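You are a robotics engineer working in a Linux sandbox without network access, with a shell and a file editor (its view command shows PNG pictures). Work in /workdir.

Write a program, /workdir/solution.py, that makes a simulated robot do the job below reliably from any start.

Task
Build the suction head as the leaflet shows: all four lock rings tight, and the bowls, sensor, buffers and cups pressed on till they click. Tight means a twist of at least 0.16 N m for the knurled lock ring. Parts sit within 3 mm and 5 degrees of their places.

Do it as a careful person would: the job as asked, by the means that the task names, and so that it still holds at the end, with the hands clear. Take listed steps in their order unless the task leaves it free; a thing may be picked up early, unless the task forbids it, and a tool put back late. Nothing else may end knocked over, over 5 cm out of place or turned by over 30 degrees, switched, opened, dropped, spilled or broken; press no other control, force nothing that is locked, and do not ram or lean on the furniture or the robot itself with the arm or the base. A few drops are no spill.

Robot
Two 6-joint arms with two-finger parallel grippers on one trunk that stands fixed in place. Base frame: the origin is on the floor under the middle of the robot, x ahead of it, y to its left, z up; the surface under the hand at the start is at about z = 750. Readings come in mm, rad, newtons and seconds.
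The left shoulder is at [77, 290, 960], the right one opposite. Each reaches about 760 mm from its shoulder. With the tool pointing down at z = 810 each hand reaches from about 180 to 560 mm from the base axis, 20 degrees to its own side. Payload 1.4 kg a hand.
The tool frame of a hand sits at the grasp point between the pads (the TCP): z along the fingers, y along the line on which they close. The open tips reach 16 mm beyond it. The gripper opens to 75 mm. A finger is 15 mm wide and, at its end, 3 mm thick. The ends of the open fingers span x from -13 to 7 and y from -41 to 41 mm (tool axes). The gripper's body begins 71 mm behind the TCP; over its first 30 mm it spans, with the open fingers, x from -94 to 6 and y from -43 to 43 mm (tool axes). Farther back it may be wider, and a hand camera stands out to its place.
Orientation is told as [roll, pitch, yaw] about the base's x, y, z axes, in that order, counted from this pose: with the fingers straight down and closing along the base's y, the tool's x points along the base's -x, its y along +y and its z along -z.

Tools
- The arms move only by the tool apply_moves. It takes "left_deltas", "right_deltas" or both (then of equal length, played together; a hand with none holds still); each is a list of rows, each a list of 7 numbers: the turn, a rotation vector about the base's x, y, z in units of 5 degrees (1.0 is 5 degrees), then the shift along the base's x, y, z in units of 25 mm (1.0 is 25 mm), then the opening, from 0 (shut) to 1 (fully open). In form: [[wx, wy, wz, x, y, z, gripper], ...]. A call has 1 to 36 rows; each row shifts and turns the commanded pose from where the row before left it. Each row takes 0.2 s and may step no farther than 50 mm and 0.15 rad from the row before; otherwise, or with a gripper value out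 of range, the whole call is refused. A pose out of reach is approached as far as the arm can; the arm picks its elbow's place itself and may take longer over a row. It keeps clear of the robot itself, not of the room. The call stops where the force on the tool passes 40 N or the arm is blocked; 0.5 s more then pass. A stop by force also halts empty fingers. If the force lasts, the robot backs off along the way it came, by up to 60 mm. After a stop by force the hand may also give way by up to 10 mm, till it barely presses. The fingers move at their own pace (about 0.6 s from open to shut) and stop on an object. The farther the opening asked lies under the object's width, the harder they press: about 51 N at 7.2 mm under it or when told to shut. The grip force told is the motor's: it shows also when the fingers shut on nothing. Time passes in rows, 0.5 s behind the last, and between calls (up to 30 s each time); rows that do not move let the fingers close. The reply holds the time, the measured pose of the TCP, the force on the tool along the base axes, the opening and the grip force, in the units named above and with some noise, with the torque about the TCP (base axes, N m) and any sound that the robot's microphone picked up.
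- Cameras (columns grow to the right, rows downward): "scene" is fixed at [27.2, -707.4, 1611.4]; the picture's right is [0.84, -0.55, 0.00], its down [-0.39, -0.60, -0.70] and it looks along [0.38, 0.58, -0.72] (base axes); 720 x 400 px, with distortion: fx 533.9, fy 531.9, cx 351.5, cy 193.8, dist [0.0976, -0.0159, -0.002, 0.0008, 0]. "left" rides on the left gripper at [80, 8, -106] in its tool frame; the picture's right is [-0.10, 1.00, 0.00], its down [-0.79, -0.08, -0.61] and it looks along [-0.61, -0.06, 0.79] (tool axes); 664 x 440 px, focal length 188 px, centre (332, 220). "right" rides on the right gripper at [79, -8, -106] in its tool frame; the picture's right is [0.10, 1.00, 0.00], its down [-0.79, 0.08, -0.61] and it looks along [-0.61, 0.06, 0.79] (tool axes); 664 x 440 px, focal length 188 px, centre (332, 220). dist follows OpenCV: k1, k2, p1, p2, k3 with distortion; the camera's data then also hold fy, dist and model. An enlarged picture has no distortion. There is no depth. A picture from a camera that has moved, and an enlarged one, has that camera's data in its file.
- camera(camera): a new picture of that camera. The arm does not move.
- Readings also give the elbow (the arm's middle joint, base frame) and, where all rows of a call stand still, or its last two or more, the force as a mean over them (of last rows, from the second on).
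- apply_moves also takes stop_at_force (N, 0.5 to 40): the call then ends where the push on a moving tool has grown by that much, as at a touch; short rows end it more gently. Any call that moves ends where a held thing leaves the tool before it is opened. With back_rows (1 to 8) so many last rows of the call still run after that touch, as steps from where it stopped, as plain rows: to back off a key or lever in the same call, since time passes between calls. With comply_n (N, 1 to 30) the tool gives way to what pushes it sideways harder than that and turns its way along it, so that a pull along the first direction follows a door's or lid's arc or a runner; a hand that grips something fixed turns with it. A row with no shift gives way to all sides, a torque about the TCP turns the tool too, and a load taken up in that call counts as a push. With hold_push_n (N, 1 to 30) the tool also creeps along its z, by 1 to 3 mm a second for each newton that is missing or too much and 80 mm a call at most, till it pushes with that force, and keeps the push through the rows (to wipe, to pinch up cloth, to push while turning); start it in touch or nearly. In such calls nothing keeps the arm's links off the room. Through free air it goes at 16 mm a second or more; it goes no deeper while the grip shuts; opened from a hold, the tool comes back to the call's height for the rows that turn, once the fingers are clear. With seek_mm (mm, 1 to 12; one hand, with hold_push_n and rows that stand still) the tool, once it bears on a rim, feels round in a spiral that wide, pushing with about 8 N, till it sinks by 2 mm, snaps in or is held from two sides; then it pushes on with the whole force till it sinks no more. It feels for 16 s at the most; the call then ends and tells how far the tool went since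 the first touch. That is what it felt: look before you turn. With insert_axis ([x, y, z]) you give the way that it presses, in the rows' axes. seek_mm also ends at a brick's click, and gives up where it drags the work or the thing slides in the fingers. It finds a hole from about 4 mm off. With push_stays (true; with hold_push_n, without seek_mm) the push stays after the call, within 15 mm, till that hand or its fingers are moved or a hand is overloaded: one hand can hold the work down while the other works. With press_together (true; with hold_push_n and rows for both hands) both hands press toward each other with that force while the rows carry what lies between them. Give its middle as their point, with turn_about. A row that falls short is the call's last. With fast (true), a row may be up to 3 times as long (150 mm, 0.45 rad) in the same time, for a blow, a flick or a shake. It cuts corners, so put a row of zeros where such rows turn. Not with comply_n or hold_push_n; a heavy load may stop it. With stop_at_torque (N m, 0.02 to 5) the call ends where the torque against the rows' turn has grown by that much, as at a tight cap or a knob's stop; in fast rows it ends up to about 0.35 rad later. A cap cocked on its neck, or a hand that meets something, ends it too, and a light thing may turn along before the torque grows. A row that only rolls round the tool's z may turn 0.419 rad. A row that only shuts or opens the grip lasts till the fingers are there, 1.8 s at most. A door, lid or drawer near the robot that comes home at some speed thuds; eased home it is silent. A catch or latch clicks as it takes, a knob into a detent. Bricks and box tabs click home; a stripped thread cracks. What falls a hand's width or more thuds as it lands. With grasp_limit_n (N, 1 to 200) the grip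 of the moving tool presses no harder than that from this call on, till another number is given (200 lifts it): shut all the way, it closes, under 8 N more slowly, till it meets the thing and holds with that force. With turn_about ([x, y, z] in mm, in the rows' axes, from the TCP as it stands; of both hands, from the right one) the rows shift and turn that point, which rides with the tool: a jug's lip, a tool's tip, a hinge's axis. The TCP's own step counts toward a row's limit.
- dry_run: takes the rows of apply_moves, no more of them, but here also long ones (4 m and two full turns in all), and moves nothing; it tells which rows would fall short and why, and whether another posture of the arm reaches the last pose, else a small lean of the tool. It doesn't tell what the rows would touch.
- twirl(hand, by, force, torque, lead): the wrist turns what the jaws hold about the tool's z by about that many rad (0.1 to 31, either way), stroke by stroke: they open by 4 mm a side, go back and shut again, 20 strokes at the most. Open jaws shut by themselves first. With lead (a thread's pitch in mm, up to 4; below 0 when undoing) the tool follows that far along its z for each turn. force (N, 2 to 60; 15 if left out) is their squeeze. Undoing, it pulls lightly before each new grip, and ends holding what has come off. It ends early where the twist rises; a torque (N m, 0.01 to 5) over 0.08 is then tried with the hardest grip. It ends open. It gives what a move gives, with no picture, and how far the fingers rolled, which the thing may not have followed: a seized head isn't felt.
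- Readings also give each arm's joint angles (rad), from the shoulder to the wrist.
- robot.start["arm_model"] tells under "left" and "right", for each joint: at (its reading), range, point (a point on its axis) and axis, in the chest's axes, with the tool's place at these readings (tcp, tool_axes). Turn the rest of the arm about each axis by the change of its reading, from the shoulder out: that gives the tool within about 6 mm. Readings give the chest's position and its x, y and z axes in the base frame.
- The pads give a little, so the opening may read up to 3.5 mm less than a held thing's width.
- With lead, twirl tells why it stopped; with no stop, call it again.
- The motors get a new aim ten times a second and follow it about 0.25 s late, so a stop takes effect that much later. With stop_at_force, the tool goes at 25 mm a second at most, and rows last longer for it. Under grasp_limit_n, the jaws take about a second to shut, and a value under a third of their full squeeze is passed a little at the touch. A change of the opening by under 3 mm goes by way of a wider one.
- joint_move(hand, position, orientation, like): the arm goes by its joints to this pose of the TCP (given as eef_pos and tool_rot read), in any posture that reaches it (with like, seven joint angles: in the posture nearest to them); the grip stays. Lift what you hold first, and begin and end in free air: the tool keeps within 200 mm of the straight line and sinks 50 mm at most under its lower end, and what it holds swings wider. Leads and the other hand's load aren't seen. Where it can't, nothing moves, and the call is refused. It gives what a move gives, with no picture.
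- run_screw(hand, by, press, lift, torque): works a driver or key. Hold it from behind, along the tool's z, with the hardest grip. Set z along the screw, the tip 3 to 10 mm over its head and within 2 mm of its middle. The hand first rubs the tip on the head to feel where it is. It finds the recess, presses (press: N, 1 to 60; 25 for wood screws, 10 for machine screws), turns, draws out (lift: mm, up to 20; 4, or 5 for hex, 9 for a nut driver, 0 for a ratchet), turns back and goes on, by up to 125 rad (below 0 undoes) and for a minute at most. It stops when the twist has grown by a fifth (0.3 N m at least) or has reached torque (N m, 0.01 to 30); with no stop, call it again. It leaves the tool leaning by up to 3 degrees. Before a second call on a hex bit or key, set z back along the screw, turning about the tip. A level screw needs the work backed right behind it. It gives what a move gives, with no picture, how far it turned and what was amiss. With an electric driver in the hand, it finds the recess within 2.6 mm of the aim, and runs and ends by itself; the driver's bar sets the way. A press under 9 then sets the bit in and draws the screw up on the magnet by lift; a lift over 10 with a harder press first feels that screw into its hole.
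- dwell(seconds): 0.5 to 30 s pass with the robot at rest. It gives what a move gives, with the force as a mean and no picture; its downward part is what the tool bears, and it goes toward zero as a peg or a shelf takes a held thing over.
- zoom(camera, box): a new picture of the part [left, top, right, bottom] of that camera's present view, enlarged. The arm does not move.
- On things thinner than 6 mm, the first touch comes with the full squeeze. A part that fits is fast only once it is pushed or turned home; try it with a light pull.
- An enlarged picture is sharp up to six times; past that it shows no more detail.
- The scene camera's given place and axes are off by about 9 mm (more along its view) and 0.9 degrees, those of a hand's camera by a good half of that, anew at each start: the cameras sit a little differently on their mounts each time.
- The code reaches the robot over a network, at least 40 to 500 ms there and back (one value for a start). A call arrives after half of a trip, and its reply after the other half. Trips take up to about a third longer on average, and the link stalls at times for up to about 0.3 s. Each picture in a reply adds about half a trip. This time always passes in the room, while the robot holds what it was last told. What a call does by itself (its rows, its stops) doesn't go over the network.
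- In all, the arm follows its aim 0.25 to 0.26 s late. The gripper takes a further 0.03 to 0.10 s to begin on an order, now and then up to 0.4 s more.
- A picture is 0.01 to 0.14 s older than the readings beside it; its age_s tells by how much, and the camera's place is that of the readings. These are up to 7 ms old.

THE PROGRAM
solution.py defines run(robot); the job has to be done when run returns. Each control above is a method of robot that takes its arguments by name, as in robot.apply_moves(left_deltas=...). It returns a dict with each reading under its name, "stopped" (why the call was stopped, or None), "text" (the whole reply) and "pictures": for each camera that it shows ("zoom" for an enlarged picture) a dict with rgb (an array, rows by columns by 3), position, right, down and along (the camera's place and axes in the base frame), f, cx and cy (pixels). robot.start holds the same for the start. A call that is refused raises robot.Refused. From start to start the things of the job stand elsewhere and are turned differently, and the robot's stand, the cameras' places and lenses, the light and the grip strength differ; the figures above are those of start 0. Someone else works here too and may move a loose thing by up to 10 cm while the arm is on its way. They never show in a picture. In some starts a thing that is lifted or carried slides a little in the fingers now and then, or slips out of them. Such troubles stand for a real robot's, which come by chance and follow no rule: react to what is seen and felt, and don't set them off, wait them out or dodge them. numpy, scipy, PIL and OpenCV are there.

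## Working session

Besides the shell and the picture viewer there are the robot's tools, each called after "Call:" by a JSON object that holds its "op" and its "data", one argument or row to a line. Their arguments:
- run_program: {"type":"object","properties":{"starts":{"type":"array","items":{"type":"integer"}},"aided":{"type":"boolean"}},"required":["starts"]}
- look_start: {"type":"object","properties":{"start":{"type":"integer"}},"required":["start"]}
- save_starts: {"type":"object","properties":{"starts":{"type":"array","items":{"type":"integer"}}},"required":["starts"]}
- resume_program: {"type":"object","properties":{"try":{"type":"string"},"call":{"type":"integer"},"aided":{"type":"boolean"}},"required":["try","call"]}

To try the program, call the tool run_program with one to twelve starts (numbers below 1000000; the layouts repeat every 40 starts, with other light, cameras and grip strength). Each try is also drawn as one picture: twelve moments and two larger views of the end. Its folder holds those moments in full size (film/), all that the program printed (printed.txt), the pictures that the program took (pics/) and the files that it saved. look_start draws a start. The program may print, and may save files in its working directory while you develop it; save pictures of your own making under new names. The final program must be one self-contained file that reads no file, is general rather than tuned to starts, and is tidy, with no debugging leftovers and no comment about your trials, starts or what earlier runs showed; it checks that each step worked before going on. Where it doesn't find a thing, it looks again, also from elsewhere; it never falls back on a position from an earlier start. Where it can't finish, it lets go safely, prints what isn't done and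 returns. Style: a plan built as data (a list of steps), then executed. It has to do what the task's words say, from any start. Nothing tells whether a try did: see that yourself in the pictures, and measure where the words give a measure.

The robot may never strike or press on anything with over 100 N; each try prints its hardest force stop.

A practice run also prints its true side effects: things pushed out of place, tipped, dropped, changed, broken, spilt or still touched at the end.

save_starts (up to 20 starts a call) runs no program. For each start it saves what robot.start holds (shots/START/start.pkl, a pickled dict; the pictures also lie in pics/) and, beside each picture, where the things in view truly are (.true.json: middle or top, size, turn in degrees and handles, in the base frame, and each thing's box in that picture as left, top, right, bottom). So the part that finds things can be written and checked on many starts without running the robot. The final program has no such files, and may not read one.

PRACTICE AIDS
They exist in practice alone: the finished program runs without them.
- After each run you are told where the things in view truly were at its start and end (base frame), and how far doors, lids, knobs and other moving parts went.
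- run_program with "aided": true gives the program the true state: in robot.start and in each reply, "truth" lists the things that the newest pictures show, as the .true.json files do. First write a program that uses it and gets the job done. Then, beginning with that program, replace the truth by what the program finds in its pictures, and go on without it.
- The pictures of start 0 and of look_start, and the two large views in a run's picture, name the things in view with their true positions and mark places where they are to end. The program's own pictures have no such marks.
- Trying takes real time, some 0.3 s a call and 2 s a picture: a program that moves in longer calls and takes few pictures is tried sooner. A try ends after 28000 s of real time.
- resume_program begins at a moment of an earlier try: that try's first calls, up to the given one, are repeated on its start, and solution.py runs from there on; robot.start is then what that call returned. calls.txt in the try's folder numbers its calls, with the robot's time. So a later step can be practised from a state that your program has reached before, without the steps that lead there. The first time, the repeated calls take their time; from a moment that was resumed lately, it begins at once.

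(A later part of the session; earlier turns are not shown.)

```bash
cd /workdir && cat src/i_hands.py src/j_plan.py
```

```text
# ---------------------------------------------------------------- handling

def moved_with(tool, before, after):
    """A tool pose that keeps its place on a part whose foot and axis have changed."""
    across = np.cross(before[:3, 2], after[:3, 2])
    rotation = turn(unit(across) * angle_between(before[:3, 2], after[:3, 2]))
    return pose_of(rotation @ tool[:3, :3], after[:3, 3] + rotation @ (tool[:3, 3] - before[:3, 3]))


def hover_over(bench, part, goal):
    """Plan a loose part's next carry toward the goal, and go over it with the hand that is to take it."""
    for _ in range(3):
        if not part.plain:
            bench.inspect(part)
        move = plan_move(bench, part, goal)
        arm, part.pose = move.arm, move.start.pose
        print('pick', part.kind, part.middle, part.axis, arm.hand, 'tilt %.0f cost %.1f' % (np.degrees(np.arctan2(-move.hold[0, 2], -move.hold[2, 2])), move.cost), 'direct' if move.end is goal else move.end.pose[:3, 2:].T.ravel())  # DEV
        arm.opening, arm.intent = move.start.opening, move.tool
        over = shifted(move.tool, 40 * arm.way_up(move.tool))
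        bench.travel(arm, arm.raised(arm.calibration.joints(over), max(over[2, 3] + 5, 85)))
        bench.look(arm)
        if bench.confirm(arm, part, 45):
            return move
    raise Trouble(f"the {part.kind} is not seen at one place", part.middle)


def pick(bench, part, move):
    """Get the fingers around a part, grip it and lift it."""
    arm, way = move.arm, move.arm.way_up(move.tool)
    for attempt in range(3):
        tool = moved_with(move.tool, move.start.pose, part.pose)
        above = part.hull[:, 2].max() + 4 - carry(tool, finger_corners(arm.opening, 1))[:, 2].min()
        if not attempt:
            arm.follow([arm.calibration.joints(shifted(tool, (above + 14) * way))])
        arm.land(shifted(tool, above * way), 10 * way, PADS[0], 1.3, 3)
        arm.descend(tool[2, 3], way)
        if not bench.confirm(arm, part, 36):
            raise Trouble(f"the {part.kind} is not between the fingers")
        miss = carry(inverse(arm.pose), carry(moved_with(move.tool, move.start.pose, part.pose), PADS[0])) - PADS[0]
        print('  at part', miss)  # DEV
        if (np.abs(miss) < np.array([3.0, 2.3, 3.0]) + 0.7 * attempt).all():
            break
        arm.slide((above + 10) * way)
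    else:
        raise Trouble(f"the fingers do not get around the {part.kind}", part.middle)
    hold = inverse(arm.pose) @ part.pose
    arm.grip(0)
    arm.held, arm.hold = part, pose_of(frame_along(unit(hold[:3, 2] * [1, 0, 1])), hold[:3, 3] * [1, 0, 1])
    arm.grasp, part.plain = arm.hold, False
    if not arm.holding:
        arm.held = None
        bench.forget(part)
        raise Trouble(f"the fingers did not shut on the {part.kind}", part.middle)
    arm.slide(35 * way)
    arm.rise(PLATE_Z + STEM_HEIGHT + 6 if ground_height(part.middle) == PLATE_Z else 60)
    check_hold(arm, bench.look(arm, carry(arm.pose @ arm.hold, part.shape.hull), 14))


def check_hold(arm, view):
    """Measure anew how the held part sits in the fingers."""
    part, shape = arm.held, arm.held.shape
    if not arm.holding:
        raise Trouble(f"the {part.kind} has slipped from the fingers")
    tool = view.pose @ inverse(arm.calibration.mount)
    view.uncover(0 * view.bare)
    arm.hide_hand(view, 0)
    expected = tool @ arm.grasp
    frame = np.kron(np.eye(2), frame_toward(expected[:3, 2], tool[:3, 1]))
    frame[:3, 3:] = np.cross(frame[:3, :3].T, expected[:3, 3] - carry(tool, PADS[0])).T
    leans, lean = ((-9, -6, -3, 0, 3, 6, 9), 0.03) if part.kind == "cup" else ((0,), 0.012)
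    slid = shape.slipped(view, expected, tool, leans)
    if slid is not None:
        expected = shape.fit([view], slid, frame @ np.diag([0.4, 3, 3, 0.02, lean, 0.005]) ** 2 @ frame.T,
                             depth={"spring": 8.0, "ring": 3.0}.get(part.kind, 1.0))[0]
    part.pose, share = shape.fit([view], expected, frame @ np.diag([0.4, 0.5, 1.5, 0.015, lean, 0.012]) ** 2 @ frame.T)
    print('  hold', round(part.score([view]), 2), round(share, 2), 'w %.1f' % arm.width, np.linalg.inv(frame) @ np.r_[part.pose[:3, 3] - expected[:3, 3], np.cross(expected[:3, 2], part.axis)] * [1, 1, 1, 57, 57, 57])  # DEV
    dev_part([view], shape, part.pose, 'hold')  # DEV
    arm.grasp, arm.hold = inverse(tool) @ expected, inverse(tool) @ part.pose


def carry_over(bench, arm, pose, rise, height):
    """Carry the held part to this height over a pose.  Gives that pose, turned as suits the arm."""
    part, poses = arm.held, spun(pose, 48)
    costs = posture_costs(arm, poses @ inverse(arm.hold), rise, GRIPS[part.kind][0] + 8, bench.solids(part), 1.0)
    if costs.min() == np.inf:
        raise Trouble(f"the {part.kind} cannot be brought to its place as it is held")
    pose = poses[np.argmin(costs)]
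    arm.intent = pose @ inverse(arm.hold)
    bench.travel(arm, arm.calibration.joints(shifted(pose, height * Z) @ inverse(arm.hold)))
    bench.look(arm)
    return pose


def poise(bench, arm, pose, within):
    """Hold the part at a pose in free air, as exactly as that across the way down."""
    for attempt in range(4):
        held = carry(arm.pose @ arm.hold, arm.held.shape.hull)
        check_hold(arm, bench.look(arm, np.r_[held, [pose[:3, 3], [*pose[:2, 3], PLATE_Z]]], 22))
        miss = arm.load - pose[:3, 3]
        print('  over', miss, (arm.pose @ arm.hold)[:2, 2] * 57)  # DEV
        if attempt and np.hypot(*miss[:2]) < within * (0.7 + 0.3 * attempt):
            return
        arm.land(moved_with(arm.pose, arm.pose @ arm.hold, pose), 9 * Z, arm.hold[:3, 3], 0.8 * within)


def lower(arm, foot):
    """Lower the held part in short stages till its foot is at a point, or it is held up or pushed aside."""
    while arm.load[2] > foot[2] + 1.5:
        before, stage = arm.load[2], min(arm.load[2] - foot[2], 14)
        arm.slide(-stage * Z)
        print('  lower', arm.load - PLATE_Z * Z, arm.reply[arm.hand + '_force'], arm.snapped)  # DEV
        if before - arm.load[2] < 0.55 * stage or np.hypot(*(arm.load - foot)[:2]) > 4.5:
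            return


def let_go(arm):
    """Open the fingers a little and lift them clear of the part."""
    arm.relax()
    part, arm.held = arm.held, None
    part.pose = arm.pose @ arm.hold
    arm.grip(arm.width + 10)
    tips = carry(arm.pose, finger_corners(arm.width, 1))[:, 2].min()
    arm.slide((part.hull[:, 2].max() + 5 - tips) * Z, 8.0)
    return part


def lay_down(bench, arm, pose):
    """Leave the held part on the mat."""
    pose = carry_over(bench, arm, pose, 40, 30)
    poise(bench, arm, shifted(pose, 8 * Z), 4.0)
    lower(arm, pose[:3, 3] - 2 * Z)
    let_go(arm)
    arm.rise(60)


def put_aside(bench, arm):
    """Leave the held part on a free spot of the mat, standing if it is held so that it can."""
    part, shape = arm.held, arm.held.shape
    axes = np.r_[[Z], shape.lying_axes(8), [-Z]]
    spots = free_spots(bench, part, arm.load)
    for axis in axes:
        for spot in spots:
            pose = shape.placed(shape.resting(spot[None, None], axis[None])[0, 0], axis)
            tools = spun(pose, 48) @ inverse(arm.hold)
            if posture_costs(arm, tools, 40, arm.width + 10, bench.solids(part), 0.7).min() < np.inf:
                return lay_down(bench, arm, pose)
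    raise Trouble(f"no spot to put the {part.kind} down")


def sweep_around(bench, ring):
    """The arm and the tool poses that make the longest clockwise stroke around a ring on its stem."""
    options = []
    for arm in bench.arms:
        for tilt in range(0, 51, 10):
            tools = spun(ring.pose, 48) @ inverse(hold_at(tilt, 10))
            able = np.tile(posture_costs(arm, shifted(tools, -10 * Z), 40, 36, bench.solids(ring)) < 4.5, 2)
            for first in np.flatnonzero(able[:48] & ~able[47:95]):
                count = np.argmin(able[first:])
                worth = min(count, 28) - tilt / 5 + 2 * (arm is bench.working)
                options += [(worth, arm, tools[(first + np.arange(count)) % 48])] if count > 6 else []
    if not options:
        raise Trouble("no hand can turn a ring")
    return max(options, key=lambda option: option[0])[1:]


def grip_ring(arm, tools):
    """Shut the fingers on a ring.  Gives the postures that turn it along the tool poses."""
    arm.grip(0)
    if abs(arm.width - GRIPS["ring"][0] + 1.5) > 3:
        raise Trouble("the fingers did not shut on the ring")
    return [arm.calibration.joints(tool) for tool in shifted(tools, -2 * Z)]


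def stroke(arm, tools, brisk):
    """Grip a ring, turn it along the tool poses, let it go and turn back.
    Gives how far the hand turned and whether the twist stopped it."""
    path = grip_ring(arm, tools)
    stopped = arm.follow(path[:0:-3 if brisk else -1][::-1], stop_at_torque=SNUG, fast=brisk)
    reached = np.argmax(np.einsum("nij,ij->n", tools[:, :3, :3], arm.pose[:3, :3]))
    print('  stroke', brisk, reached * 7.5, 'w', arm.width, carry(arm.pose, PADS[0]) - carry(tools[reached], PADS[0]), arm.reply[arm.hand + '_force'], arm.reply[arm.hand + '_ft_torque'], arm.reply['t'], 'STOP' if stopped else '')  # DEV
    arm.grip(36)
    arm.follow([arm.calibration.joints(tool) for tool in [*tools[:max(reached, 1):3][::-1], tools[0]]], fast=True)
    return reached * 2 * np.pi / 48, bool(stopped)


def cinch(arm, tools):
    """Twist a ring on in small steps, and let go while it bears the twist.  Tells if that made it tight."""
    path = grip_ring(arm, tools[:6])
    for joints in np.linspace(path[0], path[-1], 20)[1:]:
        arm.follow([joints] * 3)
        twist = arm.reply[arm.hand + "_ft_torque"][2] - WRIST_FRICTION
        print('  cinch %.2f' % twist, arm.reply[arm.hand + '_force'])  # DEV
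        if twist > TIGHT:
            break
    arm.grip(36)
    arm.follow([arm.calibration.joints(tools[0])])
    return twist > TIGHT
# ---------------------------------------------------------------- the job

@dataclass(eq=False)
class Step:
    """What to do with a kind of part at a site.  The heights are those of the part's foot over the plate:
    where it is clear of all that stands there, where it meets the lip that guides it, and where it ends."""
    action: object
    kind: str
    site: tuple
    clear: float
    lip: float
    seat: float

    def __str__(self):
        return f"{self.action.__name__.replace('_', ' ')} the {self.kind} at {self.site}"

    def foot(self, height):
        return np.array([*self.site, PLATE_Z + height])


def choose_part(bench, step):
    """The loose part that suits a step best, and the stop at its site.
    Searches ever farther and more eagerly if none is known, or only such as keep failing."""
    begun = bench.part_at(step.kind, step.site)
    if not begun and all(part.failures > 2 for part in bench.loose(step.kind)):
        for part in bench.loose(step.kind):
            bench.forget(part)
    for swing, margin in ((40, 0), (-40, 60), (0, 140)):
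        if not bench.loose(step.kind):
            bench.eager = margin > 100
            bench.survey(swing, margin)
    parts = bench.loose(step.kind)
    if not parts:
        bench.refuted.clear()
        raise Trouble(f"no loose {step.kind} is to be seen")
    goal = Stop(bench, parts[0], pose_of(place=step.foot(step.seat)), step.clear - step.seat + 16, 4)

    def cost(part):
        direct = best_move(bench, part.kind, [Stop(bench, part, part.pose, picking=True)], goal).cost
        return min(direct, 20) + 3 * (not part.plain) + 30 * part.failures + np.linalg.norm(part.middle - goal.pose[:3, 3]) / 200

    return begun or min(parts, key=cost), goal


def fetch(bench, step):
    """Take up a part so that it can go to its site.  Gives the arm that holds it."""
    part, goal = choose_part(bench, step)
    part.failures += 1
    for _ in range(4):
        move = hover_over(bench, part, goal)
        pick(bench, part, move)
        if move.end is goal:
            return move.arm
        lay_down(bench, move.arm, move.end.pose)
    raise Trouble(f"the {part.kind} does not come to stand as needed")


def enter(bench, arm, step, depth):
    """Lower the held part into its place, at least to this height.  Where it does not go in,
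    it is tried nearer to the camera and farther, for that is the way in which a picture tells least."""
    pose = carry_over(bench, arm, pose_of(place=step.foot(step.seat)), step.clear - step.seat + 16,
                      step.clear - step.seat + 16)
    sight = unit((arm.pose @ arm.calibration.mount)[:3, 2] * [1, 1, 0])
    for offset in (0, 0, 1.8, -1.8, 3.6, -3.6):
        poise(bench, arm, pose_of(pose[:3, :3], step.foot(step.clear + 3) + offset * sight), 0.9)
        arm.snapped = False
        lower(arm, step.foot(step.seat - 1))
        if arm.load[2] < PLATE_Z + depth and np.hypot(*(arm.load[:2] - step.site)) < 4.5:
            return
        print('  NOT IN', offset)  # DEV
        arm.slide((PLATE_Z + step.clear + 10 - arm.load[2]) * Z)
    raise Trouble(f"the {step.kind} does not go into its place")


def leave(arm, step):
    """Let the part go at its site, and lift the fingers over it."""
    part = arm.held
    part.fitted = True
    let_go(arm)
    part.pose = pose_of(place=step.foot(step.seat))
    arm.slide((PLATE_Z + max(step.clear + 8, step.seat + part.shape.length + 14)
               - carry(arm.pose, finger_corners(arm.width, 1))[:, 2].min()) * Z, 12.0)


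def seen_height(bench, step, part, within):
    """How high a part is seen at its site, or None.  Unless that is at its seat, it is looked at from other sides."""
    heights = [bench.height_of(bench.working, part, step.lip)]
    for swing in (40, -40):
        if heights[-1] is None or heights[-1] > step.seat + within:
            arm = bench.aim(part.middle, (160, 220, 300), leans=(45, 35, 55), swings=swing * np.array([1, 1.6, 0.4]))
            if arm:
                bench.look(arm)
                heights.append(bench.height_of(arm, part, step.lip))
    return next((height for height in heights[::-1] if height is not None), None)


def check_seat(bench, step):
    """See that a part sits at its site; if it does not, it counts as loose again."""
    part = bench.part_at(step.kind, step.site)
    height = seen_height(bench, step, part, 2.5)
    if height is None:
        bench.parts.remove(part)
        raise Trouble(f"the {part.kind} is not at its place", part.middle)
    if height > step.seat + 3:
        part.pose, part.fitted, part.plain = pose_of(place=step.foot(height)), False, True
        raise Trouble(f"the {part.kind} does not sit in its place")


def is_set(bench, step):
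    part = bench.part_at(step.kind, step.site)
    return part is not None and part.fitted


def slip_on(bench, step):
    """Set a part over its post."""
    if not is_set(bench, step):
        arm = fetch(bench, step)
        enter(bench, arm, step, max(step.seat + 5, step.lip - 24))
        leave(arm, step)
    check_seat(bench, step)


def press_on(bench, step):
    """Set a part in its place and press it till it clicks."""
    if not is_set(bench, step):
        arm = fetch(bench, step)
        enter(bench, arm, step, step.lip - 3)
        for force in (10, 17, 24):
            if not arm.snapped:
                upright = pose_of(place=[*step.site, arm.load[2]])
                arm.push(moved_with(arm.pose, arm.pose @ arm.hold, upright),
                         max(arm.load[2] - PLATE_Z - step.seat, 0), force)
        if not arm.snapped:
            raise Trouble(f"the {step.kind} does not click")
        leave(arm, step)
    check_seat(bench, step)


def tighten(bench, step):
    """Screw a ring down in strokes, till it bears the twist that makes it tight."""
    ring = bench.part_at(step.kind, step.site)
    arm, tools = sweep_around(bench, ring)
    print('sweep', arm.hand, len(tools) * 7.5, np.degrees(np.arccos(min(1, -tools[0, 2, 2]))))  # DEV
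    arm.opening, top, tight = 36, ring.pose[2, 3], False
    bench.travel(arm, arm.raised(arm.calibration.joints(tools[0]), tools[0, 2, 3] + 35))
    bench.look(arm)
    arm.land(shifted(tools[0], 16 * Z), 9 * Z, PADS[0], 1.2)
    arm.descend(tools[0][2, 3])
    for _ in range(int(9 * 48 / (len(tools) - 1))):
        left, sunk = ring.pose[2, 3] - PLATE_Z - step.seat, shifted(tools, (ring.pose[2, 3] - top) * Z)
        turned, stopped = stroke(arm, sunk, left > PITCH * (0.6 + len(tools) / 48))
        ring.pose = shifted(ring.pose, -min(PITCH * turned / (2 * np.pi), left) * Z)
        tight = stopped and cinch(arm, sunk)
        if tight:
            break
    arm.slide(24 * Z)
    ring.pose = pose_of(place=step.foot(step.seat))
    height = seen_height(bench, step, ring, 1.5)
    if height is not None and height > step.seat + 1.5:
        ring.pose, tight = pose_of(place=step.foot(height)), False
    if not tight:
        raise Trouble("the ring is not tight")


PLAN = [
    *(Step(slip_on, "spring", stem, 56, 56, 0) for stem in STEMS),
    *(step for stem in STEMS for step in (Step(slip_on, "ring", stem, 56, 56, 34),
                                          Step(tighten, "ring", stem, 56, 34, 26.5))),
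    *(Step(slip_on, "filter", seat, 20, 20, 7) for seat in SEATS),
    *(Step(press_on, "bowl", seat, 31, 7, 0) for seat in SEATS),
    Step(press_on, "sensor", SENSOR_HOLE, 0, 0, -14),
    *(Step(press_on, "buffer", hole, 0, 0, -14) for hole in BUFFER_HOLES),
    *(Step(press_on, "cup", stem, 56, 56, 43) for stem in STEMS),
]


def free_hand(bench):
    """Get the working hand empty and clear of everything.  Gives where a part fell from it, if one did."""
    arm, fell = bench.working, None
    arm.grip(arm.opening)
    arm.relax()
    if arm.held and not arm.holding:
        bench.parts.remove(arm.held)
        fell, arm.held = arm.load, None
    if not arm.held and arm.opening < 1:
        arm.grip(arm.width + 10)
    arm.slide(30 * arm.way_up(arm.pose))
    arm.rise(PLATE_Z + STEM_HEIGHT + 8)
    if arm.held:
        put_aside(bench, arm)
    return fell


def carry_out(robot, bench, step):
    """Do a step, and after a mishap sort things out and do it anew.  Tells if it is done."""
    trouble = None
    for _ in range(14):
        try:
            if trouble:
                fell = free_hand(bench)
                place = getattr(trouble, "place", None) if fell is None else fell
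                if place is not None:
                    bench.look_around(place)
            step.action(bench, step)
            bench.eager = False
            for arm in bench.arms:
                arm.intent, arm.spoilt = None, []
            return True
        except (Trouble, robot.Refused) as mishap:
            print(f"{step}: {mishap}")
            print('TROUBLE', REC.n)  # DEV
            trouble, arm = mishap, bench.working
            arm.intent, arm.spoilt = None, arm.spoilt + [arm.intent] * (arm.intent is not None)
            DEV['troubles'] = DEV.get('troubles', 0) + 1  # DEV
            if DEV['troubles'] > LIMIT: return False  # DEV
    return False


def finish(robot, bench):
    """Let go of whatever is held, and take both hands away."""
    for tidy in (free_hand, lambda bench: bench.park(bench.working)):
        for _ in range(2):
            try:
                tidy(bench)
                break
            except (Trouble, robot.Refused) as mishap:
                print(f"clearing the hands: {mishap}")


def run(robot):
    bench = Bench(robot)
    bench.survey()
    todo = list(PLAN)
    while todo and carry_out(robot, bench, todo[0]):
        todo.pop(0)
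    finish(robot, bench)
    for step in todo:
        print(f"not done: {step}")
```

```bash
cd /workdir && cat src/a_head.py src/g_bench.py src/h_grasp.py src/e_room.py
```

```text
"""Build the suction head as the leaflet shows.

All places are kept in the mat's frame: the origin lies on the mat under the
middle of the base plate, x points toward the leaflet, y to the left, z up.
Lengths are in mm, angles in rad.  Poses are 4 x 4 matrices.
"""
from dataclasses import dataclass
from functools import cache

import cv2
import numpy as np
from scipy.linalg import block_diag
from scipy.spatial.transform import Rotation

cv2.setNumThreads(1)

X, Y, Z = np.eye(3)
DEG = np.pi / 180
TOOL_DOWN = np.diag([-1.0, 1.0, -1.0])


class Trouble(Exception):
    """A step did not work and has to be tried anew; around a place, things may have moved."""

    def __init__(self, reason, place=None):
        super().__init__(reason)
        self.place = place


# ---------------------------------------------------------------- geometry

def turn(vector):
    return Rotation.from_rotvec(np.reshape(vector, (-1, 3))).as_matrix().reshape(np.shape(vector) + (3,))


def turn_vector(matrix):
    return Rotation.from_matrix(matrix).as_rotvec()


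def unit(v):
    return v / np.maximum(np.linalg.norm(v, axis=-1, keepdims=True), 1e-9)


def angle_between(a, b):
    return np.arccos(np.clip(np.sum(a * b, axis=-1), -1, 1))


def pose_of(rotation=np.eye(3), place=(0, 0, 0)):
    rotation, place = np.asarray(rotation, float), np.asarray(place, float)
    pose = np.zeros(np.broadcast_shapes(rotation.shape[:-2], place.shape[:-1]) + (4, 4))
    pose[..., :3, :3], pose[..., :3, 3], pose[..., 3, 3] = rotation, place, 1
    return pose


def inverse(pose):
    back = np.swapaxes(pose[..., :3, :3], -1, -2)
    return pose_of(back, -(back @ pose[..., :3, 3:])[..., 0])


def carry(pose, points):
    """Points (n, 3) of a frame, in the frame that holds the pose (or each of the poses)."""
    return np.asarray(points, float) @ np.swapaxes(pose[..., :3, :3], -1, -2) + (
        pose[..., None, :3, 3] if pose.ndim > 2 else pose[:3, 3])


def shifted(pose, shift):
    return pose_of(pose[..., :3, :3], pose[..., :3, 3] + shift)


def nudged(pose, step):
    """The pose shifted by step[:3] and turned about its own origin by step[3:]."""
    return pose_of(turn(step[3:]) @ pose[:3, :3], pose[:3, 3] + step[:3])


def step_between(start, end):
    return np.r_[end[:3, 3] - start[:3, 3], turn_vector(end[:3, :3] @ start[:3, :3].T)]


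def frame_along(axis):
    """A rotation whose z is the axis."""
    return frame_toward(axis, np.where(np.abs(axis[..., :1]) < 0.8, X, Y))


def frame_toward(axis, toward):
    """A rotation whose z is the axis and whose x leans to the given side."""
    side = unit(np.cross(axis, toward))
    return np.stack([np.cross(side, axis), side, np.broadcast_to(axis, side.shape)], -1)


def level(azimuth):
    """Level unit vectors at these azimuths."""
    return np.stack([np.cos(azimuth), np.sin(azimuth), np.zeros(np.shape(azimuth))], -1)


def camera_pose(shot):
    axes = np.column_stack([shot["right"], shot["down"], shot["along"]])
    return pose_of(Rotation.from_matrix(axes).as_matrix(), shot["position"])


# ---------------------------------------------------------------- the bench

class Bench:
    """Both arms, and what is known of the room."""

    STATIONS = [(-185, 65), (20, 65), (20, 195), (-185, 195), (-185, 325), (20, 325), (20, 445), (-185, 445)]

    def __init__(self, robot):
        mat = find_mat(robot.start["pictures"].values())
        self.arms = [Arm(robot, hand, mat) for hand in ("left", "right")]
        self.leaflet = leaflet_solid()
        self.parts, self.refuted = [], []
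        self.working, self.eager = None, False
        for arm in self.arms:
            arm.find_fingers()
            self.look(arm)

    def solids(self, without=None):
        return fixture_solids() + [self.leaflet] + [part.solid for part in self.parts if part is not without]

    def airspace(self, arm):
        """What a travelling arm keeps clear of: also all the room that a loose part may stand in."""
        return self.solids(arm.held) + [Solid.box([[-1000, -1000, -500], [1000, 1000, 48]])]

    def park(self, arm):
        swing = turn(arm.side * 70 * DEG * Z)
        place = arm.chain.points[0] * [1, 1, 0] + swing @ [240, 0, 1000]
        arm.travel(arm.chain.solve(pose_of(swing @ TOOL_DOWN, place)), self.airspace(arm))

    def travel(self, arm, goal):
        """Move an arm through the air, with the other one out of its way."""
        if self.working is not arm:
            self.park(self.arms[arm is self.arms[0]])
            self.working, arm.adrift = arm, True
        arm.travel(goal, self.airspace(arm))

    # ---- looking

    def look(self, arm, points=None, margin=0.0):
        """A picture whose pose is fitted to the fixture, if that shows in it."""
        view = arm.picture(points, margin)
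        arm.hide_hand(view)
        view.hide_box(ROBOT_DECK + [[-5], [5]], arm.calibration.stand)
        view.bare = view.hidden.copy()
        if arm.held:
            arm.held.pose = arm.pose @ arm.hold
        for part in self.parts:
            part.hide_in([view])
        view.located = arm.calibration.locate(view, arm.reading, arm.sides)
        view.uncover(view.bare)
        dev_view(arm, view)  # DEV
        return view

    def viewpoint(self, arm, target, distance, leans=(15, 25, 35, 45, 55, 65), swings=(0, 25, -25), room=28):
        """A posture from which the arm's camera sees a target, with this room past the robot's deck, or None.
        The leans are from the vertical, the swings from the way to the arm's foot."""
        toward = np.arctan2(*(arm.foot - target)[1::-1])
        for lean in leans:
            for swing in swings:
                eye = target + distance * (np.cos(lean * DEG) * Z + np.sin(lean * DEG) * level(toward + swing * DEG))
                options = arm.postures_to_see(eye, target)[:6]
                if len(options) and not arm.behind_deck(target, eye, room):
                    options = options[arm.clearance(options, self.airspace(arm)) > 12]
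                    if len(options) and arm.route(options[0], self.airspace(arm)):
                        return options[0]
        return None

    def aim(self, target, distances, arm=None, **ways):
        """Point a camera at a target: this arm's if it can, else the nearest arm's that can.
        Gives that arm, or None."""
        arms = sorted(self.arms, key=lambda each: np.linalg.norm(each.foot - target)
                      - 120 * (each is self.working) - 1000 * (each is arm))
        for options in (ways, {"leans": range(5, 70, 10), "swings": np.arange(12) * 30, "room": 0}):
            for distance in distances:
                for each in arms:
                    found = self.viewpoint(each, target, distance, **options)
                    if found is not None:
                        self.travel(each, found)
                        return each
        return None

    def overviews(self, sights, **ways):
        """Whole and enlarged views of the ground around places; sights pairs each with an arm and a swing."""
        wholes, tiles = [], []
        for target, arm, swing in sights:
            arm = self.aim(target, (270, 350, 450), arm, swings=swing + np.array([0, 25, -25]), **ways)
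            if arm:
                wholes.append(self.look(arm))
                across = wholes[-1].pose[:3, 0] * 200, wholes[-1].pose[:3, 1] * 125
                tiles.append(self.look(arm, [target + side * way for side in (-1, 1) for way in across]))
        return wholes, tiles

    def survey(self, swing=0, margin=0):
        """Look over the whole bench for the leaflet and the parts."""
        wholes, tiles = self.overviews([(np.array([x, y * arm.side, 0.0]) * (1 + margin / 400), arm, swing)
                                        for arm in self.arms for x, y in self.STATIONS])
        if not self.parts:
            self.leaflet = leaflet_solid(wholes)
        wholes.clear()
        self.take_stock(tiles, AREA + [[0, -margin], [margin, margin]], 0)

    def look_around(self, place):
        """See anew what lies around a place."""
        centre = np.clip(place * [1, 1, 0], [*AREA[0] + 40, 0], [*AREA[1] - 40, 0])
        tiles = self.overviews([(centre, None, swing) for swing in (70, 0, -70)], leans=(30, 20, 40, 50))[1]
        self.take_stock(tiles, np.maximum(centre[:2] + [[-156], [156]], [AREA[0, 0], -np.inf]), 1)

    def take_stock(self, views, area, strays):
        """Forget the loose parts that the views show to be gone, and find those that are missing,
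        and so many more of each kind, which may have come from elsewhere."""
        for part in self.loose():
            seen = views_of(views, part.middle)
            if len(seen) > 1 and (area[0] < part.middle[:2]).all() and (part.middle[:2] < area[1]).all():
                self.unmask(part, seen)
                if part.shape.search(seen, part.pose, (0.7, 0), rounds=2)[1] < SURE:
                    self.parts.remove(part)
                for view in seen:
                    view.uncover(view.bare)
        wanted = {kind: max(count - sum(part.kind == kind for part in self.parts), 0) + strays * bool(self.loose(kind))
                  for kind, count in COUNTS.items()}
        found = find_parts(views, wanted, self.parts, self.refuted, self.leaflet, area, self.eager)
        for part in found: print('  found', part.kind, part.middle, part.axis, part.plain)  # DEV
        self.parts += found

    def forget(self, part):
        """Drop a part that is not where it was thought to be."""
        self.parts.remove(part)
        self.refuted.append(part)

    def part_at(self, kind, site):
        """The part of this kind that stands at a site, or None."""
        return next((part for part in self.parts if part.kind == kind and part.axis[2] > 0.95
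                     and np.hypot(*(part.pose[:2, 3] - site)) < 6), None)

    def loose(self, kind=None):
        return [part for part in self.parts if not part.fitted and kind in (None, part.kind)]

    def unmask(self, part, views):
        """Hide in the views all that stands in front of a part, and nothing else."""
        for view in views:
            view.uncover(view.bare)
            if Solid.box(LABEL).distance(part.middle[None])[0] < 50 and part.axis[2] < 0.98:
                view.hide(Solid.box(LABEL).corners, 1)
            depth = np.linalg.norm(part.middle - view.eye)
            for other in self.parts:
                if other is not part and np.linalg.norm(other.middle - view.eye) < depth and not (
                        other.fitted and np.hypot(*(other.middle - part.middle)[:2]) < 5):
                    other.hide_in([view])

    def confirm(self, arm, part, margin):
        """Refine a loose part's pose by a close view.  Tells if it is still there, unless the deck hides it."""
        view = self.look(arm, part.middle, margin)
        if arm.behind_deck(part.hull, view.eye, 6).mean() > 0.4:
            return True
        self.unmask(part, [view])
        shape, tilt = part.shape, 0.015 * (part.axis[2] < 0.999) + 1e-4
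        near, score = shape.search([view], part.pose, (1.3, 0), rounds=3)
        pose, share = shape.fit([view], near, np.diag([0.9, 0.9, 0.4, tilt, tilt, tilt]) ** 2, part.pose)
        print('  confirm', part.kind, round(score, 2), round(share, 2), pose[:3, 3], 'moved', pose[:3, 3] - part.pose[:3, 3])  # DEV
        dev_part([view], shape, pose, 'confirm')  # DEV
        part.plain = score > SURE and np.linalg.norm(pose[:3, 3] - part.pose[:3, 3]) < 4
        if part.plain:
            part.pose = pose if tilt > 0.01 else pose_of(place=pose[:3, 3])
        return part.plain

    def inspect(self, part):
        """Look at a loose part from two sides to see how it lies."""
        views, arm, shape = [], None, part.shape
        for side in (1, -1):
            swings = side * np.array([50, 70, 30, 100, 130, 10])
            arm = self.aim(part.middle, (180, 240, 330, 450), arm, leans=(35, 25, 45, 15, 55), swings=swings)
            if not arm:
                raise Trouble(f"no camera can be pointed at the {part.kind}")
            self.look(arm)
            views.append(self.look(arm, part.middle, 34 + 0.55 * shape.length))
        self.unmask(part, views)
        pose, score = shape.search(views, shape.placed(part.middle, Z), (5.0, 0), True)
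        bands = [*np.array_split(all_axes(240), 8), *np.array_split(shape.lying_axes(48), 2)]
        rough = sorted((best_guess(views, shape, part.middle, band, 9) for band in bands), key=lambda guess: -guess[1])
        leaning, better = max((shape.search(views, guess, (1.8, 7 * DEG), True, 6)
                               for guess, _ in rough[:3] + [(part.pose, 0)]), key=lambda guess: guess[1])
        print('  inspect', part.kind, round(score, 2), round(better, 2), leaning[:3, 2])  # DEV
        tilt = 1e-4
        if better > score + 0.04 and (leaning[2, 2] < 0.98 or not on_open_mat(part.middle)):
            pose, score, tilt = leaning, better, 0.05
        pose = shape.fit(views, pose, np.diag([3, 3, 0.4 + 12 * tilt, tilt, tilt, tilt]) ** 2)[0]
        dev_part(views, shape, pose, 'inspect')  # DEV
        if score < SURE + 0.15 * (tilt > 0.01 and not self.eager):
            self.forget(part)
            raise Trouble(f"the {part.kind} is gone from its place", part.middle)
        part.pose, part.plain = pose if tilt > 0.01 else pose_of(place=pose[:3, 3]), True

    def height_of(self, arm, part, highest):
        """How high over the plate an upright part's foot is seen at its site; None if it is not seen there."""
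        view, shape = self.look(arm, part.hull, 22), part.shape
        self.unmask(part, [view])
        lifts = np.arange(-4, highest + PLATE_Z - part.pose[2, 3] + 4, 0.5)
        shifts = np.array([(x, y, z) for x in (-0.6, 0, 0.6) for y in (-0.6, 0, 0.6) for z in lifts])
        scores = shape.score([view], (part.middle + shifts)[None], Z[None])[0]
        best = np.argmax(scores - 0.04 * (np.abs(shifts[:, 2]) > 2))
        pose, share = shape.fit([view], shifted(part.pose, shifts[best]),
                                np.diag([0.3, 0.3, 5, 0.002, 0.002, 0.002]) ** 2, part.pose)
        print('  height', part.kind, round(scores[best], 2), round(share, 2), pose[:3, 3] - PLATE_Z * Z)  # DEV
        dev_part([view], shape, pose, 'height')  # DEV
        return pose[2, 3] - PLATE_Z if scores[best] > SURE else None
# ---------------------------------------------------------------- planning grips

GRIPS = {"spring": (14.5, (16, 13, 20)), "ring": (26, (10, 12)), "filter": (20, (14, 18)), "bowl": (33, (24, 18)),
         "sensor": (18, (42, 32, 50)), "buffer": (18, (36, 28, 44)), "cup": (40, (33, 35))}
PADS = np.array([(0, 0, 10), (3, 0, 13), (-3, 0, 13)])


def hold_at(tilt, height, pad=PADS[0]):
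    """A part's pose in the tool frame when its axis crosses this point of the pads at this height,
    with the hand tilted from that axis toward its camera's side."""
    rotation = turn(-tilt * DEG * Y) @ TOOL_DOWN
    return inverse(pose_of(rotation, height * Z - rotation @ pad))


@cache
def holds_of(kind):
    """All the ways to hold a part, and what each of them costs."""
    ways = [(hold_at(tilt, height, pad), abs(tilt - 10) / 50 + 0.3 * rank + 0.8 * (order > 0))
            for tilt in range(-170, 181, 10)
            for rank, height in enumerate(GRIPS[kind][1]) for order, pad in enumerate(PADS)]
    return tuple(np.array(column) for column in zip(*ways))


def posture_costs(arm, tools, rise, opening, solids, slack=0.0, picking=False):
    """What it costs the arm to have its tool at each of these poses and to lift it by rise.
    With a slack of 1, the margins that a plan keeps are used up.  Poses that have failed cost more."""
    costs = np.full(tools.shape[:-2], np.inf)
    way = arm.way_up(tools) if picking else Z
    low, high = (arm.calibration.rough_joints(shifted(tools, lift * way)) for lift in (4, rise))
    ease = np.minimum(arm.ease(low), arm.ease(high))
    able = (ease > 0.03 - 0.08 * slack) & (tools[..., 2, 2] < -0.25 + 0.1 * slack)
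    if able.any():
        near = [solid for solid in solids if solid.distance(tools[able][:1, :3, 3])[0] < 330]
        gaps = arm.clearance(low[able], near, opening, 14.0)
        free = gaps > 5.5 - 3.5 * slack
        for joints in (high, (2 * low + high) / 3):
            gaps[free] = np.minimum(gaps[free], arm.clearance(joints[able][free], [], opening, 14.0))
        costs[able] = np.where(gaps > 5.5 - 3.5 * slack, 4 * ramp(gaps, 12, 2) + 2.3 * ramp(ease[able], 0.35, -0.05)
                               + 0.2 * np.abs(low[able][:, 5]), np.inf)
    eyes = tools[..., :3, :3] @ arm.calibration.mount[:3, 3] + tools[..., :3, 3]
    costs += sum(1.5 * arm.behind_deck(tools[..., :3, 3] - 15 * Z, eyes + lift * way, 6) for lift in (0, 50))
    for pose in arm.spoilt:
        costs += 3 * ((np.linalg.norm(tools[..., :3, 3] - pose[:3, 3], axis=-1) < 25)
                      & ((tools[..., :3, :3] * pose[:3, :3]).sum((-1, -2)) > 1 + 2 * np.cos(35 * DEG)))
    return costs


def spun(pose, count):
    """A part's pose in so many clockwise turns about its axis."""
    turns = turn(np.arange(count)[:, None] * -2 * np.pi / count * Z)
    return pose_of(frame_toward(pose[:3, 2], Z + 1e-3 * X) @ turns, pose[:3, 3])


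class Stop:
    """A pose at which a part may be taken or left, with each arm's best tool pose for each hold."""

    def __init__(self, bench, part, pose, rise=60, room=7, slack=0.0, picking=False):
        self.pose, self.rise, self.opening = pose, rise, GRIPS[part.kind][0] + 2 * room
        tools = spun(pose, 24) @ inverse(holds_of(part.kind)[0])[:, None]
        costs = np.array([posture_costs(arm, tools, rise, self.opening, bench.solids(part), slack, picking)
                          for arm in bench.arms])
        self.costs, self.tools = costs.min(2), tools[np.arange(len(tools)), costs.argmin(2)]


@dataclass
class Move:
    """One carry of a part by one arm."""
    cost: float
    arm: Arm
    hold: np.ndarray
    start: Stop
    tool: np.ndarray
    end: Stop


def best_move(bench, kind, starts, end):
    holds, costs = holds_of(kind)
    totals = np.array([start.costs + end.costs + costs for start in starts])
    totals += np.array([[0.4 * (arm is not bench.working)] for arm in bench.arms])
    first, arm, hold = np.unravel_index(np.argmin(totals), totals.shape)
    return Move(totals.min(), bench.arms[arm], holds[hold], starts[first], starts[first].tools[arm, hold], end)


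def free_spots(bench, part, toward):
    """Places on the open mat with room around them, those on the way to a point first."""
    spots = np.array([(x, y, 0) for x in range(-170, 61, 38) for y in range(-370, 371, 37)], float)
    room = clearance(bench.solids(part)[2:], (spots + 8 * Z)[:, None], [0], 60.0)
    spots = spots[(room > part.shape.radius + 20) & [on_open_mat(spot, part.shape.radius + 14) for spot in spots]]
    detours = np.linalg.norm(spots - part.middle, axis=1) ** 2 + np.linalg.norm(spots - toward, axis=1) ** 2
    kept = []
    for spot in spots[np.argsort(detours)]:
        if all(np.linalg.norm(spot - other) > 60 for other in kept):
            kept.append(spot)
    return kept


def plan_move(bench, part, goal):
    """The next carry that brings a part toward the goal: there at once, or by way of
    a spot on the mat where it is stood up or, if it cannot be, laid down another way."""
    shape = part.shape
    poses = [part.pose]
    if part.kind in ("spring", "filter") and part.axis[2] < 0.9:
        poses.append(shape.placed(part.middle, -part.axis))
    starts = [Stop(bench, part, pose, picking=True) for pose in poses]
    if min(start.costs.min() for start in starts) == np.inf:
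        starts = [Stop(bench, part, pose, 40, 4.5, 1.0, True) for pose in poses]
    direct = best_move(bench, part.kind, starts, goal)
    if direct.cost < np.inf:
        return direct
    onward, routes = [(goal, 0)], []
    for spot in free_spots(bench, part, goal.pose[:3, 3]):
        stand = Stop(bench, part, pose_of(place=spot), room=5)
        rest, first = (best_move(bench, part.kind, *ends) for ends in (([stand], goal), (starts, stand)))
        onward.append((stand, rest.cost + 5))
        routes += [(first.cost + rest.cost, first)] if first.cost + rest.cost < np.inf else []
        if len(routes) >= 4:
            break
    for spot in [] if routes else free_spots(bench, part, part.middle)[:8]:
        axes = shape.lying_axes(8)
        for centre, axis in zip(shape.resting(np.tile(spot, (8, 1, 1)), axes)[:, 0], axes):
            bed = Stop(bench, part, shape.placed(centre, axis), room=5)
            first = best_move(bench, part.kind, starts, bed)
            rest = min(best_move(bench, part.kind, [bed], stop).cost + further for stop, further in onward)
            routes += [(first.cost + rest, first)] if first.cost + rest < np.inf else []
        if len(routes) >= 4:
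            break
    if not routes:
        raise Trouble(f"no way to grip the {part.kind}", part.middle)
    return min(routes, key=lambda route: route[0])[1]


# ---------------------------------------------------------------- keeping clear

class Solid:
    """A box, or a cylinder about its z, with these half sizes."""

    def __init__(self, pose, half, cylinder=False):
        self.pose, self.half, self.cylinder = pose, np.asarray(half, float), cylinder
        self.reach = np.abs(pose[:3, :3]) @ self.half

    @classmethod
    def box(cls, corners, frame=np.eye(4)):
        corners = np.asarray(corners, float)
        return cls(frame @ pose_of(place=corners.mean(0)), (corners[1] - corners[0]) / 2)

    @classmethod
    def rod(cls, foot, axis, radius, length):
        pose = pose_of(frame_along(axis), np.asarray(foot) + axis * length / 2)
        return cls(pose, [radius, radius, length / 2], True)

    @property
    def corners(self):
        signs = np.array([(x, y, z) for x in (-1, 1) for y in (-1, 1) for z in (-1, 1)])
        return carry(self.pose, signs * self.half)

    def distance(self, points):
        local = np.abs((points - self.pose[:3, 3]) @ self.pose[:3, :3])
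        if self.cylinder:
            local = np.c_[np.hypot(local[:, 0], local[:, 1]), local[:, 2]]
        beyond = local - self.half[-local.shape[1]:]
        return np.linalg.norm(np.maximum(beyond, 0), axis=1) + np.minimum(beyond.max(1), 0)


def clearance(solids, centres, radii, enough=30.0):
    """The least gap between each set of balls (sets, balls, 3) and the solids, up to enough."""
    flat, sizes = centres.reshape(-1, 3), np.tile(radii, len(centres))
    gaps = np.full(len(flat), enough)
    bottoms = flat[:, 2] - sizes - enough
    for solid in solids:
        near = np.flatnonzero(bottoms < solid.pose[2, 3] + solid.reach[2])
        for axis in (1, 0):
            apart = np.abs(flat[near, axis] - solid.pose[axis, 3]) - sizes[near]
            near = near[apart < solid.reach[axis] + enough]
        gaps[near] = np.minimum(gaps[near], solid.distance(flat[near]) - sizes[near])
    return gaps.reshape(centres.shape[:2]).min(1)


def fixture_solids():
    solids = [Solid.box([[TABLE_FRONT, -1000, -60], [1000, 1000, TABLE_Z]]), Solid.box(MAT),
              Solid.box(BAR), Solid.box([[-66, -126, 0], [66, 126, PLATE_Z]])]
    return solids + post_solids()


def post_solids():
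    solids = [Solid.rod((x, y, 0), Z, 5, 12) for x, y in PINS]
    solids += [Solid.rod((x, y, PLATE_Z), Z, 4, STEM_HEIGHT) for x, y in STEMS]
    for x, y in SEATS:
        solids += [Solid.rod((x, y, PLATE_Z), Z, 13, 7), Solid.rod((x, y, PLATE_Z), Z, 4, 20)]
    return solids


@cache
def hand_balls(opening):
    """Balls (x, y, z, radius) in the tool frame that stand for the hand, with room to spare
    where it is far from the fingertips."""
    balls = []
    for z in (16, 12, 7, 2, -4, -10, -18, -27, -36, -46, -58):
        back, thick = max(z - 25, -98), np.interp(z, [-55, -10, 16], [23, 8, 3])
        spare = np.interp(z, [-60, -5], [4, 0])
        for x in np.linspace(back, 7, int((7 - back) / (5.5 + 1.5 * spare)) + 2):
            balls += [(x, side * (opening / 2 + y), z, spare) for side in (-1, 1) for y in (0, thick)]
    wide = max(43, opening / 2 + 23) - 13
    balls += [(x, y, -86, 20) for x in np.linspace(-81, -7, 6) for y in np.linspace(-wide, wide, 6)]
    balls += [(-44, 0, z, 38) for z in (-115, -145, -175)]
    balls += [(x, 0, -112, 14) for x in (10, 30, 50, 70)]
    balls += [(88, 0, -120, 27)]
    return np.array(balls, float)
```

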